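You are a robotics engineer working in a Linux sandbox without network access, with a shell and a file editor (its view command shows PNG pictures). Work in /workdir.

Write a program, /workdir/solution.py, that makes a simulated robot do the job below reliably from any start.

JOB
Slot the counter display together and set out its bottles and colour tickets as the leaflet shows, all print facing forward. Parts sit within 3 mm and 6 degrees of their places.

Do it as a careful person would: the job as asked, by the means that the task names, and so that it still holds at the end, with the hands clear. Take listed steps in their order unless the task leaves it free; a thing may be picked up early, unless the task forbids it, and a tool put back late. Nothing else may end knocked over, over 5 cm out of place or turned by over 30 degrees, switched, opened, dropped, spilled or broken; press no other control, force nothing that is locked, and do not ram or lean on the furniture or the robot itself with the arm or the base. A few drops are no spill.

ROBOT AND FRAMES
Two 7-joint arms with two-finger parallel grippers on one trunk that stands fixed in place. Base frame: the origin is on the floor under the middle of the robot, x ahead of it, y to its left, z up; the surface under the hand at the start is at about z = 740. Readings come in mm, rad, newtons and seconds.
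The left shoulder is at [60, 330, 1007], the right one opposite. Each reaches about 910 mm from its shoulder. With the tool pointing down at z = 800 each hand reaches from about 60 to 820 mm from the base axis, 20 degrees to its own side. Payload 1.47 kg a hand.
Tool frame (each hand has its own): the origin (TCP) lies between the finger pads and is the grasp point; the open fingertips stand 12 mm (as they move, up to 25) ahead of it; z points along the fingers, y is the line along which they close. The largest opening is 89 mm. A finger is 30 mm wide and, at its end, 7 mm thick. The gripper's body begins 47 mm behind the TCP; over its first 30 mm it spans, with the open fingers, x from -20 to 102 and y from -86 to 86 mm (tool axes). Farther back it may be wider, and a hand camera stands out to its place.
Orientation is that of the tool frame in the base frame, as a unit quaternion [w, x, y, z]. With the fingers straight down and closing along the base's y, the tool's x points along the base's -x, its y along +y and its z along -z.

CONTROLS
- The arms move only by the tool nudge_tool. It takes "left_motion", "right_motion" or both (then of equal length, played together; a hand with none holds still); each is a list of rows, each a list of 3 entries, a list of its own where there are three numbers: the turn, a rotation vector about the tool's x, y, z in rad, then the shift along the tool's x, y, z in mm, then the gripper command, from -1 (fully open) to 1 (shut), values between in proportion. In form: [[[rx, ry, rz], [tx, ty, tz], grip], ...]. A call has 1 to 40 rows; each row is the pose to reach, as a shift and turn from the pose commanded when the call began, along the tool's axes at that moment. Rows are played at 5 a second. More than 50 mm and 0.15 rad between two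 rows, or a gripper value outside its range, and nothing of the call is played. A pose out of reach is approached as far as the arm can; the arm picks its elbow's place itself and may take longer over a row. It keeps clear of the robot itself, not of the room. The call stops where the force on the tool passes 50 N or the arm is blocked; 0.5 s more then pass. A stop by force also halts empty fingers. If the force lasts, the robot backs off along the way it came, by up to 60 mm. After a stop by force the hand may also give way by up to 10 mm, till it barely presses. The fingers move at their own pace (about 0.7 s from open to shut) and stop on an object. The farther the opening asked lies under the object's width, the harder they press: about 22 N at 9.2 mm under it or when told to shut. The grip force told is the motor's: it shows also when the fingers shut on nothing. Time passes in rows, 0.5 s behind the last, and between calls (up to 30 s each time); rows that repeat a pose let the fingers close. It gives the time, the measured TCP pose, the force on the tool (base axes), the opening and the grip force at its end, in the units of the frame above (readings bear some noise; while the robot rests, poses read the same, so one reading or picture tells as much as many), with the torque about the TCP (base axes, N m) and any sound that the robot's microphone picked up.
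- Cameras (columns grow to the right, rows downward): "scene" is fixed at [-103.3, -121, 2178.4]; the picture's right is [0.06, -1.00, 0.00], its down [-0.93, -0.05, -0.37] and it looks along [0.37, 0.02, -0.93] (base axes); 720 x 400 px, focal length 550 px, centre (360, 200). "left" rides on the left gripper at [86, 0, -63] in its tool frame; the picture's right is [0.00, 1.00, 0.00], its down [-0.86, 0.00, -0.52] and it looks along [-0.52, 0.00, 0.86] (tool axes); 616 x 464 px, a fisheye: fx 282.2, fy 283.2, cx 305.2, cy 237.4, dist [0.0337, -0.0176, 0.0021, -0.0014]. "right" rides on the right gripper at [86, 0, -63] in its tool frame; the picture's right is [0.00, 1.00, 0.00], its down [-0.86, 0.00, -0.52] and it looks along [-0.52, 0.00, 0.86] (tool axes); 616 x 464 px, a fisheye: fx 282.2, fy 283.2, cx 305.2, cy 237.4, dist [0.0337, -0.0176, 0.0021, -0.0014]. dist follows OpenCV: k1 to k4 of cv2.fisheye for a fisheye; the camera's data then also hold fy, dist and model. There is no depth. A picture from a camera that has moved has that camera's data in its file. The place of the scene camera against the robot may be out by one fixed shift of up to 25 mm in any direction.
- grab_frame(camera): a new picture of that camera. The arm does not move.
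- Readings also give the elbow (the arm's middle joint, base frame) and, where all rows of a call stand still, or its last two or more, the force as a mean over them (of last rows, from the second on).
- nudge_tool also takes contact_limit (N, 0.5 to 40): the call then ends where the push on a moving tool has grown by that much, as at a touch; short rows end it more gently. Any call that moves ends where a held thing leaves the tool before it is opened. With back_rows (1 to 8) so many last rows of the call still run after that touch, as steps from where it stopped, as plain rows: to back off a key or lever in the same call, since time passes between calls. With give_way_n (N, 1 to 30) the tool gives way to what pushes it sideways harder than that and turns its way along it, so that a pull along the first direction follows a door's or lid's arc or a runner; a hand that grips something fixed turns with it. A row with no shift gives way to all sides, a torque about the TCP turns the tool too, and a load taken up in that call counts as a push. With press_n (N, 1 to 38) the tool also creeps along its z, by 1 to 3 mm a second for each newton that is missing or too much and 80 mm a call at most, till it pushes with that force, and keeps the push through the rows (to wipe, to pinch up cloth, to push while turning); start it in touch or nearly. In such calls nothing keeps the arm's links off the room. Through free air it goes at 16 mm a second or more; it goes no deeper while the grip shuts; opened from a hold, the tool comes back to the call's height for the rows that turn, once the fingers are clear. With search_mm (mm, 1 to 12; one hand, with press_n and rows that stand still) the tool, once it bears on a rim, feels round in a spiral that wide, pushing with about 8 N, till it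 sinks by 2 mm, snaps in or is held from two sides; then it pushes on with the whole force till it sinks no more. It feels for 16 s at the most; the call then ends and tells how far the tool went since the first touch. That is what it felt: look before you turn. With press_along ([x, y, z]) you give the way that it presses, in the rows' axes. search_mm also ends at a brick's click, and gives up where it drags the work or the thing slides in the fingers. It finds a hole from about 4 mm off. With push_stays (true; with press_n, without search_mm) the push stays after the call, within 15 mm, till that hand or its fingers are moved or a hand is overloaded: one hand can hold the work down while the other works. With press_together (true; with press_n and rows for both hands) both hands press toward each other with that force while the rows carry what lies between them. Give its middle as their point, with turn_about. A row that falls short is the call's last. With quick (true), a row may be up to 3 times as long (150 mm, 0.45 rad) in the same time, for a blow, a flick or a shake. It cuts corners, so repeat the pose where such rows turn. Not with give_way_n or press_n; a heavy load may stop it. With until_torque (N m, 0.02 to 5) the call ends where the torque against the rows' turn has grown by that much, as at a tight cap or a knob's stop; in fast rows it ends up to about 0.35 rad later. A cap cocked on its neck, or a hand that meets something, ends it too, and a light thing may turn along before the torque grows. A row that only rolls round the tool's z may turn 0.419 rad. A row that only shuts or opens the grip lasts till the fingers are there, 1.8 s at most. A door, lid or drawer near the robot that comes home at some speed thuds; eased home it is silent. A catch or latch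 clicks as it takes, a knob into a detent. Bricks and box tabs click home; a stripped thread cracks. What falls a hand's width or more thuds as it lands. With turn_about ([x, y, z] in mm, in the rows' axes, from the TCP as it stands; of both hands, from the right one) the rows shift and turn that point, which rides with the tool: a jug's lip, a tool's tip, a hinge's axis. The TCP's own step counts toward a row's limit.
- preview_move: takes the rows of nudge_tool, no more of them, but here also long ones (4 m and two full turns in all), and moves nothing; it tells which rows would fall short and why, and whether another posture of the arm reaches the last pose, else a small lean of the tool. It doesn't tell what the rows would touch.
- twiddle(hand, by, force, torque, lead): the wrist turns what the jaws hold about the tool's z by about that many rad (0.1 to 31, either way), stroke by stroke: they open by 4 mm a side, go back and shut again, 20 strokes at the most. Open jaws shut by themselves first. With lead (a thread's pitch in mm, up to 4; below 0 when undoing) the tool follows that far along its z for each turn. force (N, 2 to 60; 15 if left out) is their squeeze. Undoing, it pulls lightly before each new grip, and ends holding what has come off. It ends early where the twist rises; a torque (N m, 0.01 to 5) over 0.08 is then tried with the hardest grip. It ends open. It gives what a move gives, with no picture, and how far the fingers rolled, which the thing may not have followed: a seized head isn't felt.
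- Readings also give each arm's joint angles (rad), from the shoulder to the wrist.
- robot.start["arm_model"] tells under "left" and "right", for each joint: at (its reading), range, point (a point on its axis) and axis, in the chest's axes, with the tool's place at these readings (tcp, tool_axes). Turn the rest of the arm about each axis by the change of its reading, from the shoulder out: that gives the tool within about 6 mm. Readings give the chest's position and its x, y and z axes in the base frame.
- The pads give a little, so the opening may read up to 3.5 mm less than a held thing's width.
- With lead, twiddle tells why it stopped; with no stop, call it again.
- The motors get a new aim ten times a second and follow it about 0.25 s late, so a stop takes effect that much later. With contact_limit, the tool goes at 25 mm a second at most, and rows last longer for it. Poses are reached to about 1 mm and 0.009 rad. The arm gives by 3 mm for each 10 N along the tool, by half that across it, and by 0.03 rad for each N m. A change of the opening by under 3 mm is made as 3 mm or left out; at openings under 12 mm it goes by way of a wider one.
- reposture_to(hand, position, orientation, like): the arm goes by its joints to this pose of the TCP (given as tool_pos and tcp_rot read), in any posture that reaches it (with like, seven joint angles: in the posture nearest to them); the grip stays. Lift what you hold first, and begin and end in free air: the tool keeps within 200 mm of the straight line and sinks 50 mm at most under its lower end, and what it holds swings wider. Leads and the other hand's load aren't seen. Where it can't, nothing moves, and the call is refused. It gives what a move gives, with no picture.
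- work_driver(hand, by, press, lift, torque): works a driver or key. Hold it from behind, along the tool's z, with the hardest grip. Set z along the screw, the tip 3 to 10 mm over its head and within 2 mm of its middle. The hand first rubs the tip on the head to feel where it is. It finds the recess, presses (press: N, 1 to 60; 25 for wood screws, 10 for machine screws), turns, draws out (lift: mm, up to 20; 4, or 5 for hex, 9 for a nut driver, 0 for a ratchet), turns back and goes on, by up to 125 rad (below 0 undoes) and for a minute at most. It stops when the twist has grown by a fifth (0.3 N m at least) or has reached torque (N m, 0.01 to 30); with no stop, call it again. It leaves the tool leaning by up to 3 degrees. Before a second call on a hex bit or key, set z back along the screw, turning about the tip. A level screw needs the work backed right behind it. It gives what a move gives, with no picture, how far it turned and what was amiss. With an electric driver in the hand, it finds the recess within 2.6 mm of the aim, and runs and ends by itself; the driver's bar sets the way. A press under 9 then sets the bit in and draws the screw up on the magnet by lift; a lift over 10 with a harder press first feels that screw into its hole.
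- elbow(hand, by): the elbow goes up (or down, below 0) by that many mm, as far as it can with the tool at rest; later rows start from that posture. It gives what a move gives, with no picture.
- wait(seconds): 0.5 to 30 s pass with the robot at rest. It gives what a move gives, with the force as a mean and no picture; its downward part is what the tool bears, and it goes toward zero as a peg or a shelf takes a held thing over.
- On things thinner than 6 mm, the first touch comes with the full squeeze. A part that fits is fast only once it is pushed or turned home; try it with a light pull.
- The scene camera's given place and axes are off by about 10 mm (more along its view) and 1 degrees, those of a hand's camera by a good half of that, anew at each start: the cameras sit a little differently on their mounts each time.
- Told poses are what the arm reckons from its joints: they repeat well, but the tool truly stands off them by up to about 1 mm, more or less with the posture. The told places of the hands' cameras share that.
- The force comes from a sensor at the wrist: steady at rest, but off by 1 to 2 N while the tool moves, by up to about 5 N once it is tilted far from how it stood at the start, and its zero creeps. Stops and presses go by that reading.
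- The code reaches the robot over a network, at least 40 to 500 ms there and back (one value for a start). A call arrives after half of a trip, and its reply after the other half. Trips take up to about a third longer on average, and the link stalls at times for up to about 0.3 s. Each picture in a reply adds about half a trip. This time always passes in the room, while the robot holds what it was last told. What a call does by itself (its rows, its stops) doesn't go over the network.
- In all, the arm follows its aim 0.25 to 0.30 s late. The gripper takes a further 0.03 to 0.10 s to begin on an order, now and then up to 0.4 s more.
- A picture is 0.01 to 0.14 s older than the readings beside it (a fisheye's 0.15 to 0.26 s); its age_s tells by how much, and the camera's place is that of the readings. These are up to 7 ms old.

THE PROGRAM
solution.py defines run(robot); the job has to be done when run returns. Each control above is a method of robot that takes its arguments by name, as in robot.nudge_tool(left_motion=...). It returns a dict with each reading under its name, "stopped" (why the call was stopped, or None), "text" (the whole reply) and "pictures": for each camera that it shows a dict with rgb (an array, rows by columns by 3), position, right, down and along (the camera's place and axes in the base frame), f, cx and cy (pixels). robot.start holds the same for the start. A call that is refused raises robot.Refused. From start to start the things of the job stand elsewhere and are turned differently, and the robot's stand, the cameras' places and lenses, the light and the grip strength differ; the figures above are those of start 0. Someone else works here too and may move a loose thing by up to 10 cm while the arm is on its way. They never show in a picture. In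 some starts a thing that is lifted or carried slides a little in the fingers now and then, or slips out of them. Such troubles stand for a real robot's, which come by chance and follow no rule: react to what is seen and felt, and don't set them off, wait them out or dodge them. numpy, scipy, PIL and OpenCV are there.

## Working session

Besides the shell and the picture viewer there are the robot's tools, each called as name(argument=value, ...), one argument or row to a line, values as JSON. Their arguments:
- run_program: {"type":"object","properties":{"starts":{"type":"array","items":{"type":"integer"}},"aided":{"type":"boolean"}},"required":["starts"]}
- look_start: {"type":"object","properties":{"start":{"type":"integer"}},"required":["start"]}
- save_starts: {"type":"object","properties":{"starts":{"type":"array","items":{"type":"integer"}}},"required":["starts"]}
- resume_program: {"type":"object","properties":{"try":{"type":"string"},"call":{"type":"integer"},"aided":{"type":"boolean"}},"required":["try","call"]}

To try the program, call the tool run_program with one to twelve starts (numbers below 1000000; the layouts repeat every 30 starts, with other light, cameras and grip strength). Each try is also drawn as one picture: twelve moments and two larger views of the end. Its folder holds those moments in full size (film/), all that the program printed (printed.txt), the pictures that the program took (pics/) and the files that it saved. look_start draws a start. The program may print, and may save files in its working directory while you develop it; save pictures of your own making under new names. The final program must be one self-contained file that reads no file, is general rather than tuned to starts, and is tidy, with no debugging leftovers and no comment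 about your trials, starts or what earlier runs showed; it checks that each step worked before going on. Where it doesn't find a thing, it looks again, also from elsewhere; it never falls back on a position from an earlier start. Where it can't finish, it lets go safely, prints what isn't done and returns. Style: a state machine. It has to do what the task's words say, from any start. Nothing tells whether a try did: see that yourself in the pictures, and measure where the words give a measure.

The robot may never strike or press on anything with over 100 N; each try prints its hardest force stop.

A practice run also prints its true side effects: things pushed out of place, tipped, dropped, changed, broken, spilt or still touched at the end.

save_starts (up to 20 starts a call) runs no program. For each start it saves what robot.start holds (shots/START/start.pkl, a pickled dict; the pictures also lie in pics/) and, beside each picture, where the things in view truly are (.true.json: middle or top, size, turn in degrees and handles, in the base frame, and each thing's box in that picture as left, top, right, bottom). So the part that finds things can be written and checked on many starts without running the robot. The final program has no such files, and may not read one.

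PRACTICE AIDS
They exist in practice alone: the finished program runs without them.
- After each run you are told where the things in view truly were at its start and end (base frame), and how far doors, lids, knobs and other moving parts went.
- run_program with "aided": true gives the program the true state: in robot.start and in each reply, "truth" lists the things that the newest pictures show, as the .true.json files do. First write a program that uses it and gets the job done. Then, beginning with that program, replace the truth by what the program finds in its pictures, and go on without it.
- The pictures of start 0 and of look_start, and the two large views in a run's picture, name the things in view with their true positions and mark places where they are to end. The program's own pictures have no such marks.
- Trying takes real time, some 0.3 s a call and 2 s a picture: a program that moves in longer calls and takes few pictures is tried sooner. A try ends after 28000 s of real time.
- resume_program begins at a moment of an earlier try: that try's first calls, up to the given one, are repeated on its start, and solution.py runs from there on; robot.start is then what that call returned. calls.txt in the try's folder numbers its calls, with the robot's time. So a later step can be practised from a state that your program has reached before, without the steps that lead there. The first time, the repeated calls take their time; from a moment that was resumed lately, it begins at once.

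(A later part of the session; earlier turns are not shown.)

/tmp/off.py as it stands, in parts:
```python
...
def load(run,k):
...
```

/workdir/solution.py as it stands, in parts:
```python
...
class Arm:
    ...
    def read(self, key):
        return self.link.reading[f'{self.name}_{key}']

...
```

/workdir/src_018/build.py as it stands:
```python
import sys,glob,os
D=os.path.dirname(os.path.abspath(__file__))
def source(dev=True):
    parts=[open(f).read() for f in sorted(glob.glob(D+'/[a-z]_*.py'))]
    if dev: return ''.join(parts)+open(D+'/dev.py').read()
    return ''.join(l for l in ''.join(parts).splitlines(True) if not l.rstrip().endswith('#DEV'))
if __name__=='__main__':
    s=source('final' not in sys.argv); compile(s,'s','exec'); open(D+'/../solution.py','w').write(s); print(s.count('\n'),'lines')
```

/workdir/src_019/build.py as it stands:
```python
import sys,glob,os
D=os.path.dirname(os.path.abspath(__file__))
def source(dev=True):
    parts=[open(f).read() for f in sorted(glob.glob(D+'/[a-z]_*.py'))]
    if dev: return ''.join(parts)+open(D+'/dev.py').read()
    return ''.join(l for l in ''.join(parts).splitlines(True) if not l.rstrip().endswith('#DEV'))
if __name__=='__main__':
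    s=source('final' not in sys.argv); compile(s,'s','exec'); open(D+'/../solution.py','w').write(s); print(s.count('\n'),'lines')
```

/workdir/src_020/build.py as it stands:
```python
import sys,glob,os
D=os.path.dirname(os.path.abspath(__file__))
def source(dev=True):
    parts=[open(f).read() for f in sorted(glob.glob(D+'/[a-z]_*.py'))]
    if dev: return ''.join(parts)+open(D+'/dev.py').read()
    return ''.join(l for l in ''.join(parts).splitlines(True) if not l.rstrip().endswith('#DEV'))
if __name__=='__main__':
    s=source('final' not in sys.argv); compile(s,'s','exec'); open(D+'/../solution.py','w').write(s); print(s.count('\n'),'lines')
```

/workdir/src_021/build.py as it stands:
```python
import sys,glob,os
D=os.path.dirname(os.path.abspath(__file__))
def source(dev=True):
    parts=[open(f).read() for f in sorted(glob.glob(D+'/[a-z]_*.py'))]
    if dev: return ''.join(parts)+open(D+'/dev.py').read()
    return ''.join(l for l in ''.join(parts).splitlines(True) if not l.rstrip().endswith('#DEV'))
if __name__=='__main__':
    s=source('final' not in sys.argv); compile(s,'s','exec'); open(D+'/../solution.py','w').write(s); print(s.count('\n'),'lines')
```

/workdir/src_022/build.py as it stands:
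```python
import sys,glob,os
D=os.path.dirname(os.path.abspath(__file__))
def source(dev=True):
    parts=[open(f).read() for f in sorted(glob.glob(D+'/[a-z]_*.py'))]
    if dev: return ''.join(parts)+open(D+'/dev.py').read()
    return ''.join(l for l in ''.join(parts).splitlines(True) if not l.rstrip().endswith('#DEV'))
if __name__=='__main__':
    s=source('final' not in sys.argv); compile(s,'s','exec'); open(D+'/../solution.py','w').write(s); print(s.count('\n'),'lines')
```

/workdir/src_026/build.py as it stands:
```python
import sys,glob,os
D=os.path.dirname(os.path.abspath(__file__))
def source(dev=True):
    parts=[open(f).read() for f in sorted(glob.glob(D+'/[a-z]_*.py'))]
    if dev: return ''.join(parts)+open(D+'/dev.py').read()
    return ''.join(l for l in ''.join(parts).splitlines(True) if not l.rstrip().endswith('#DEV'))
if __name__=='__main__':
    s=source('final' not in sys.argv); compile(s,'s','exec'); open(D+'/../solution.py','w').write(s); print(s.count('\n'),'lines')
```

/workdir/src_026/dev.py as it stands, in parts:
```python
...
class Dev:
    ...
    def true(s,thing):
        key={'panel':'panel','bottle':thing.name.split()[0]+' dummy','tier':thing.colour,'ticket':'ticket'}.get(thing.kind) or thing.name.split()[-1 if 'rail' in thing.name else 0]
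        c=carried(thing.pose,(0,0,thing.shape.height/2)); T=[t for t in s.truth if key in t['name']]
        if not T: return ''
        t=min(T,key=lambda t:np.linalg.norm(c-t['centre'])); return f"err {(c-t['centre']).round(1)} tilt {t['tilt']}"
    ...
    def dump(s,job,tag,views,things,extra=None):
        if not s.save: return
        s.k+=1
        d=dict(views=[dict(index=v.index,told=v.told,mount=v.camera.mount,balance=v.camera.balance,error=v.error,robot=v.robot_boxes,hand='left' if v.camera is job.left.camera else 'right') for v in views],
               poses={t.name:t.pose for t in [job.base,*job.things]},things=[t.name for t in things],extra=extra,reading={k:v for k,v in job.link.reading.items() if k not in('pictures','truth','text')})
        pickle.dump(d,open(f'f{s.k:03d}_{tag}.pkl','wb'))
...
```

View /workdir/runs/026_start143/film.png

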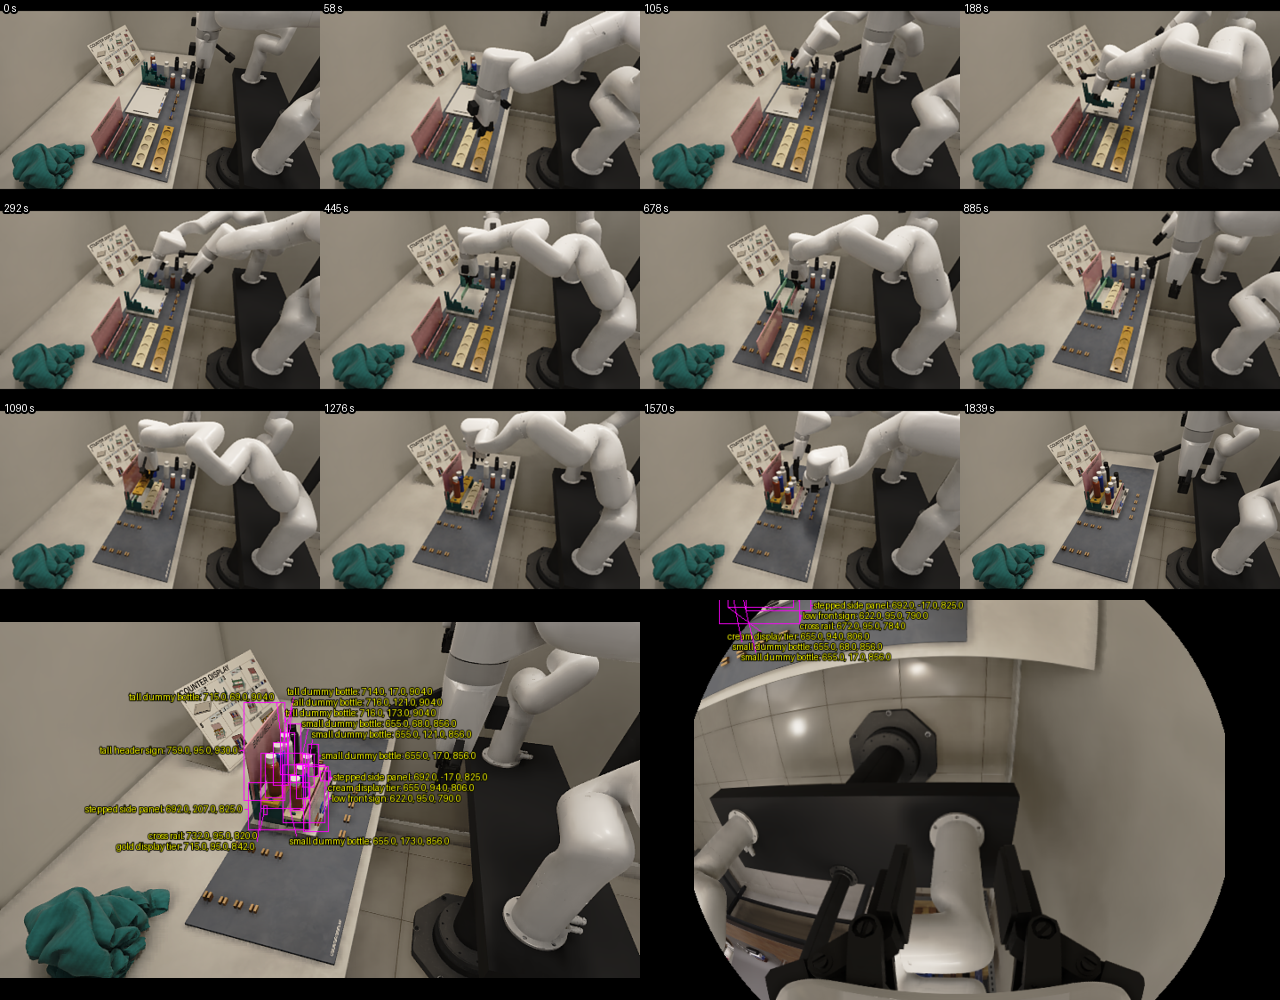

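```bash
cd /workdir && ls runs/026_start143/pics | tail -6; ls runs/026_start143/pics | wc -l; cat > w/ends.py <<'E'
"""montage of the last pictures of runs, turned upright and rectified on the display"""
import sys,glob,json,numpy as np,cv2
from PIL import Image,ImageDraw
run=sys.argv[1]; starts=sys.argv[2:]
tiles=[]
for s in starts:
    d=glob.glob(f'/workdir/runs/{run}_start{s}')[0]
    P=sorted(glob.glob(d+'/pics/*.png'),key=lambda p:int(p.split('/')[-1].split('_')[0]))
    p=P[-1]; c=json.load(open(p[:-4]+'.json')); im=np.array(Image.open(p).convert('RGB'))
    R=np.array([c['right'],c['down'],c['along']]); pos=np.array(c['position'])
    import pickle
    lay=int(s)%30
    base=np.array(json.load(open('/workdir/w/bases.json'))[str(lay)])
    focus=np.array([base[0]-20,base[1],850.])
    z=focus-pos; dist=np.linalg.norm(z); z/=dist; x=np.cross(z,[0,0,1]); x/=np.linalg.norm(x); y=np.cross(z,x)
    W,H=480,470; f=W*dist/400
    u,v=np.meshgrid(np.arange(W)-W/2,np.arange(H)-H/2)
    ray=(u[...,None]*x+v[...,None]*y+f*z)@R.T
    uv,_=cv2.fisheye.projectPoints(ray.reshape(-1,1,3),np.zeros(3),np.zeros(3),np.array([[c['f'],0,c['cx']],[0,c['fy'],c['cy']],[0,0,1.]]),np.array(c['dist'],float))
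    uv=uv.reshape(H,W,2).astype(np.float32)
    t=Image.fromarray(cv2.remap(im,uv[...,0],uv[...,1],cv2.INTER_CUBIC)); ImageDraw.Draw(t).text((4,4),s,fill=(255,255,0)); tiles.append(np.array(t))
while len(tiles)%3: tiles.append(0*tiles[0])
Image.fromarray(np.vstack([np.hstack(tiles[i:i+3]) for i in range(0,len(tiles),3)])).save('/workdir/w/a.png')
E
ls shots/0 shots/0/pics; head -c 700 shots/0/pics/000_scene.true.json; cat runs/026_start143/pics/$(ls runs/026_start143/pics | grep json | tail -1)
```

```text
981_right.json
981_right.png
989_left.json
989_left.png
999_right.json
999_right.png
316
shots/0:
pics
start.pkl

shots/0/pics:
000_left.json
000_left.png
000_left.true.json
000_right.json
000_right.png
000_right.true.json
000_scene.json
000_scene.png
000_scene.true.json
{"time_s": 0.0, "things": [{"name": "stepped side panel", "centre": [552.0, -175.0, 819.0], "size": [6.0, 160.0, 142.0], "yaw": -90.0, "tilt": 0, "foot_top_z": [748.0, 890.0], "box": [389, 121, 395, 194]}, {"name": "stepped side panel", "centre": [552.0, -221.0, 819.0], "size": [6.0, 160.0, 142.0], "yaw": -90.0, "tilt": 0, "foot_top_z": [748.0, 890.0], "box": [405, 176, 409, 192]}, {"name": "tall header sign", "centre": [625.0, 285.0, 828.0], "size": [248.0, 4.0, 160.0], "yaw": -90.0, "tilt": 2, "foot_top_z": [748.0, 908.0], "box": [194, 111, 274, 142]}, {"name": "low front sign", "centre": [590.0, 285.0, 770.0], "size": [248.0, 4.0, 44.0], "yaw": -90.0, "tilt": 0, "foot_top_z": [748.0, 792.{"position": [429.5, 36.3, 1062.9], "right": [0.9652, -0.2617, 0.0019], "down": [-0.2617, -0.965, 0.0173], "along": [-0.0028, -0.0172, -0.9998], "f": 282.2, "cx": 305.2, "cy": 237.4, "fy": 283.2, "dist": [0.0337, -0.0176, 0.0021, -0.0014], "model": "fisheye", "age_s": 0.25}
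```

```bash
cd /workdir && python - <<'E'
import json
B={}
for k in range(30):
    T=json.load(open(f'shots/{k}/pics/000_scene.true.json'))['things']
    P=[t['centre'] for t in T if t['name']=='stepped side panel']
    H=[t['centre'] for t in T if t['name']=='low front sign']
    if H: B[k]=(H[0][0]-58,H[0][1]-290)
    else: B[k]=(P[0][0]-20,max(p[1] for p in P)+170)
print(B)
json.dump(B,open('w/bases.json','w'))
E
python w/ends.py 026 143 144 145 146 147 148
```

```text
{0: (532.0, -5.0), 1: (682.0, 95.0), 2: (682.0, -5.0), 3: (632.0, 145.0), 4: (532.0, 95.0), 5: (682.0, 95.0), 6: (582.0, 145.0), 7: (482.0, 95.0), 8: (632.0, 145.0), 9: (482.0, -55.0), 10: (632.0, 145.0), 11: (532.0, 145.0), 12: (532.0, -5.0), 13: (632.0, 45.0), 14: (582.0, 45.0), 15: (582.0, 95.0), 16: (682.0, -5.0), 17: (532.0, 95.0), 18: (632.0, 145.0), 19: (532.0, 45.0), 20: (582.0, -5.0), 21: (632.0, 95.0), 22: (582.0, -5.0), 23: (682.0, 95.0), 24: (532.0, -5.0), 25: (582.0, 45.0), 26: (582.0, 145.0), 27: (532.0, 45.0), 28: (682.0, -5.0), 29: (482.0, -55.0)}
```

View /workdir/w/a.png

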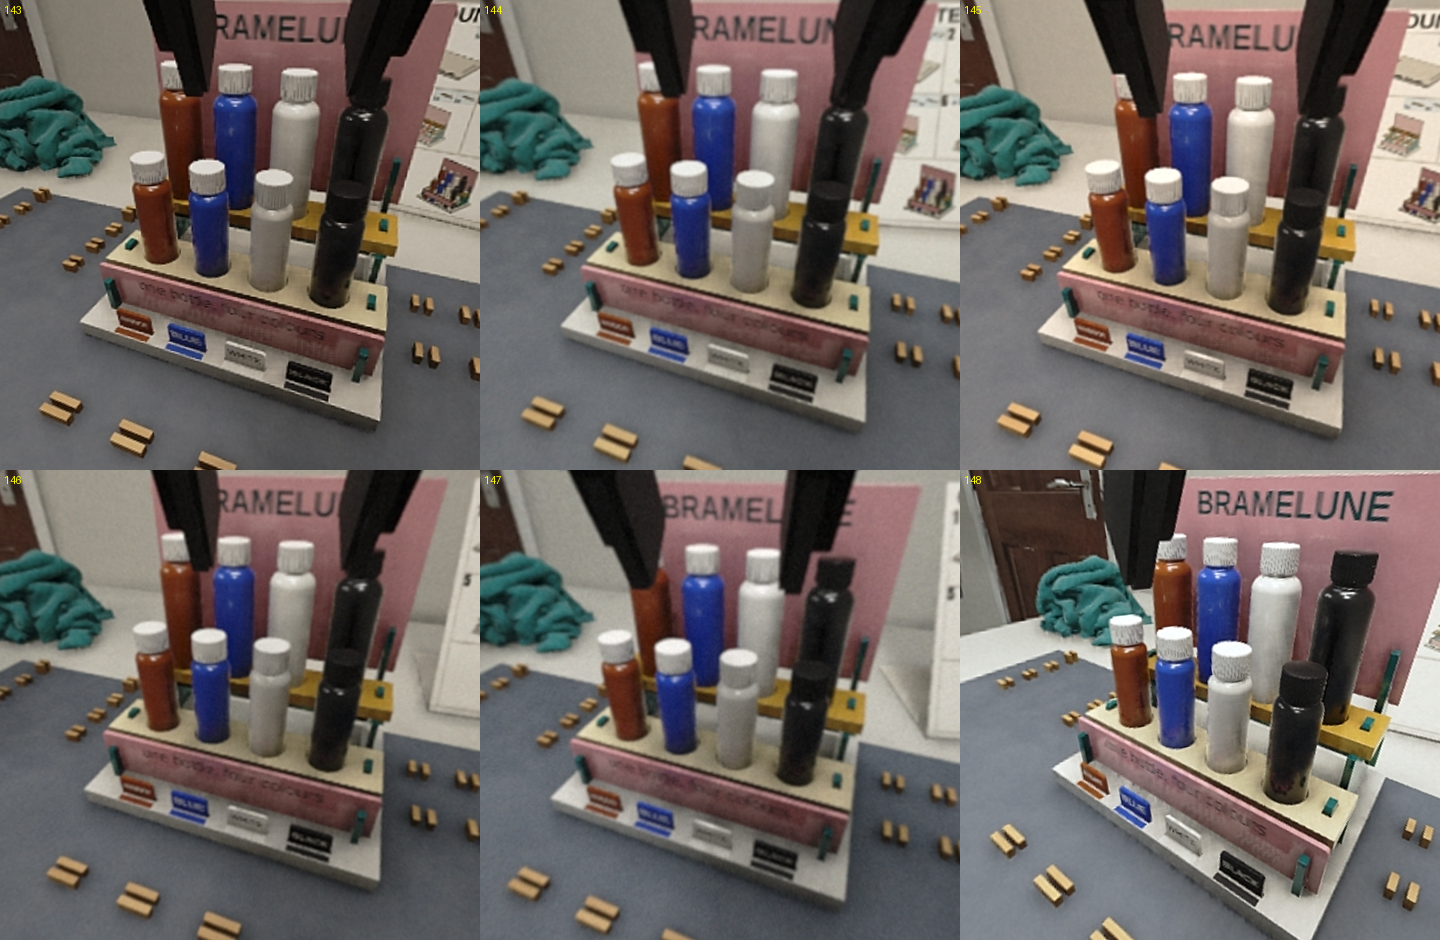

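```bash
cd /workdir && python w/ends.py 026 149 150 151 152 153; rm -rf src_027; cp -r src src_027; python src/build.py final; grep -n -i -E "DEV|trial|debug|start [0-9]|run0|TODO" solution.py | head; head -30 solution.py; python -c "import ast;ast.parse(open('solution.py').read())"
```

```text
2376 lines
1910:        todo = [place for place in self.places if not place.thing.done and not place.thing.given_up
1912:        if not todo:
1915:            if place.thing.given_up and not place.revived and place.step < todo[0].step - 1:
1920:        self.wanted = place = min((place for place in todo if place.step == todo[0].step), key=lambda place: (
"""Builds the counter display and sets out its bottles and tickets, in the leaflet's order.

The hand cameras are calibrated on the display's base. Every part is found by fitting its outline
to pictures, carried by one hand while the other watches, felt into its place and checked again.
A part that has moved or fallen is looked for, and taken up as it lies, if need be from hand to hand.
Lengths are in mm, poses are 4 x 4 matrices, and a part's origin is the middle of its foot.
"""
import functools
import itertools

import cv2
import numpy as np
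from scipy.ndimage import distance_transform_edt
from scipy.spatial.transform import Rotation


# ---------------------------------------------------------------- poses and boxes

UP = np.array([0., 0, 1])


def frame(place=(0, 0, 0), axes=np.eye(3)):
    pose = np.eye(4)
    pose[:3, :3], pose[:3, 3] = axes, place
    return pose


def shift(x, y, z):
    return frame((x, y, z))
```

View /workdir/w/a.png

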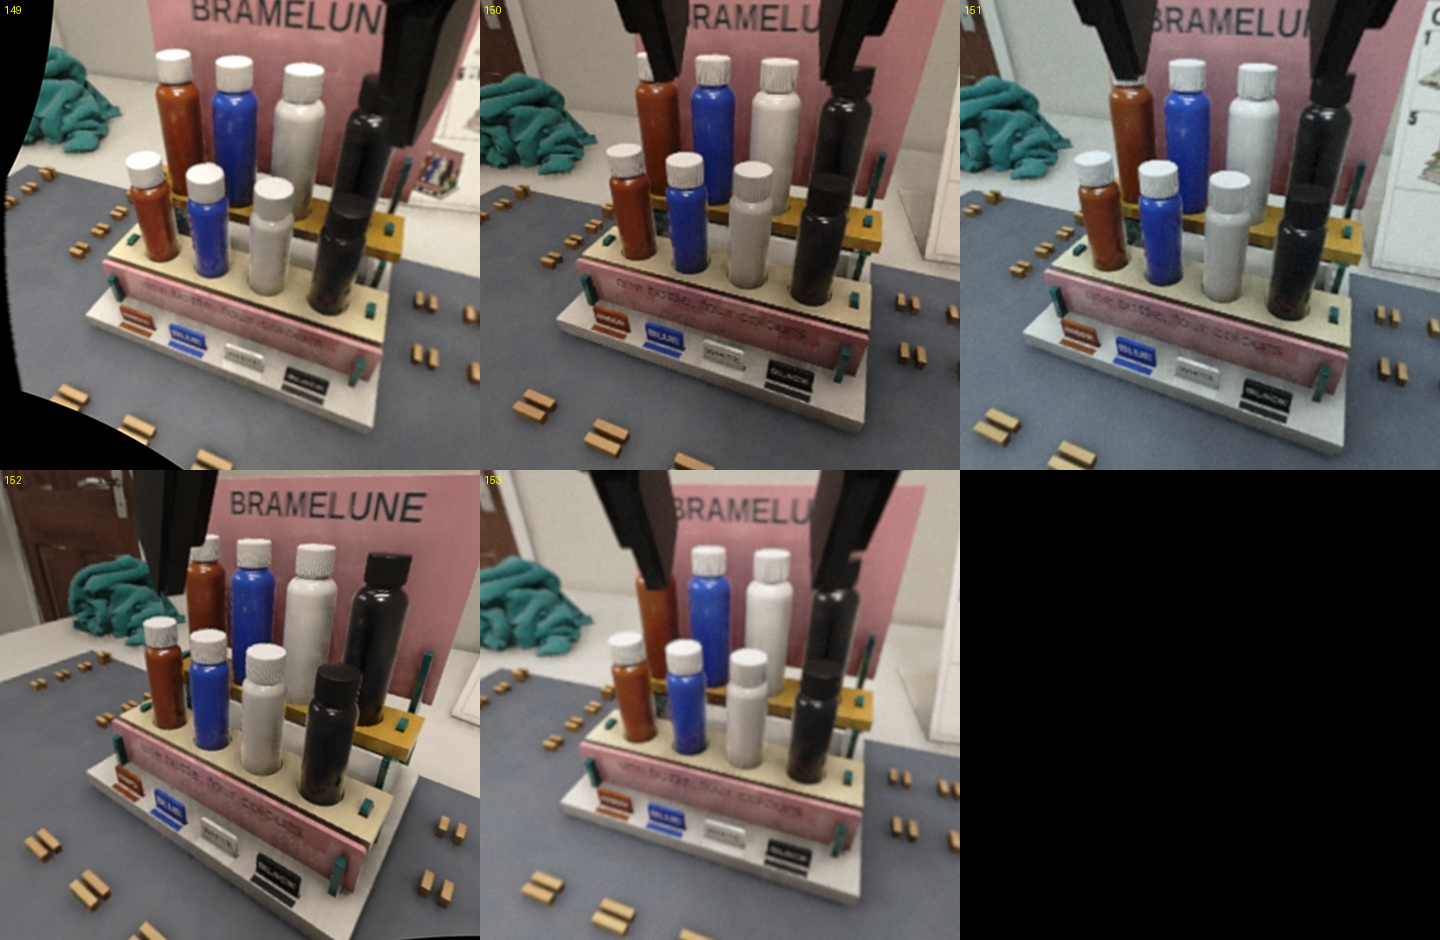

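```bash
cd /workdir && df -h . | tail -1; du -sh runs; md5sum solution.py; cp solution.py w/final_027.py
```

```text
/dev/vda        252G  6.9G   75G   9% /
5.3G	runs
9b247ee3244d822a82dd6438fe4066c2  solution.py
```

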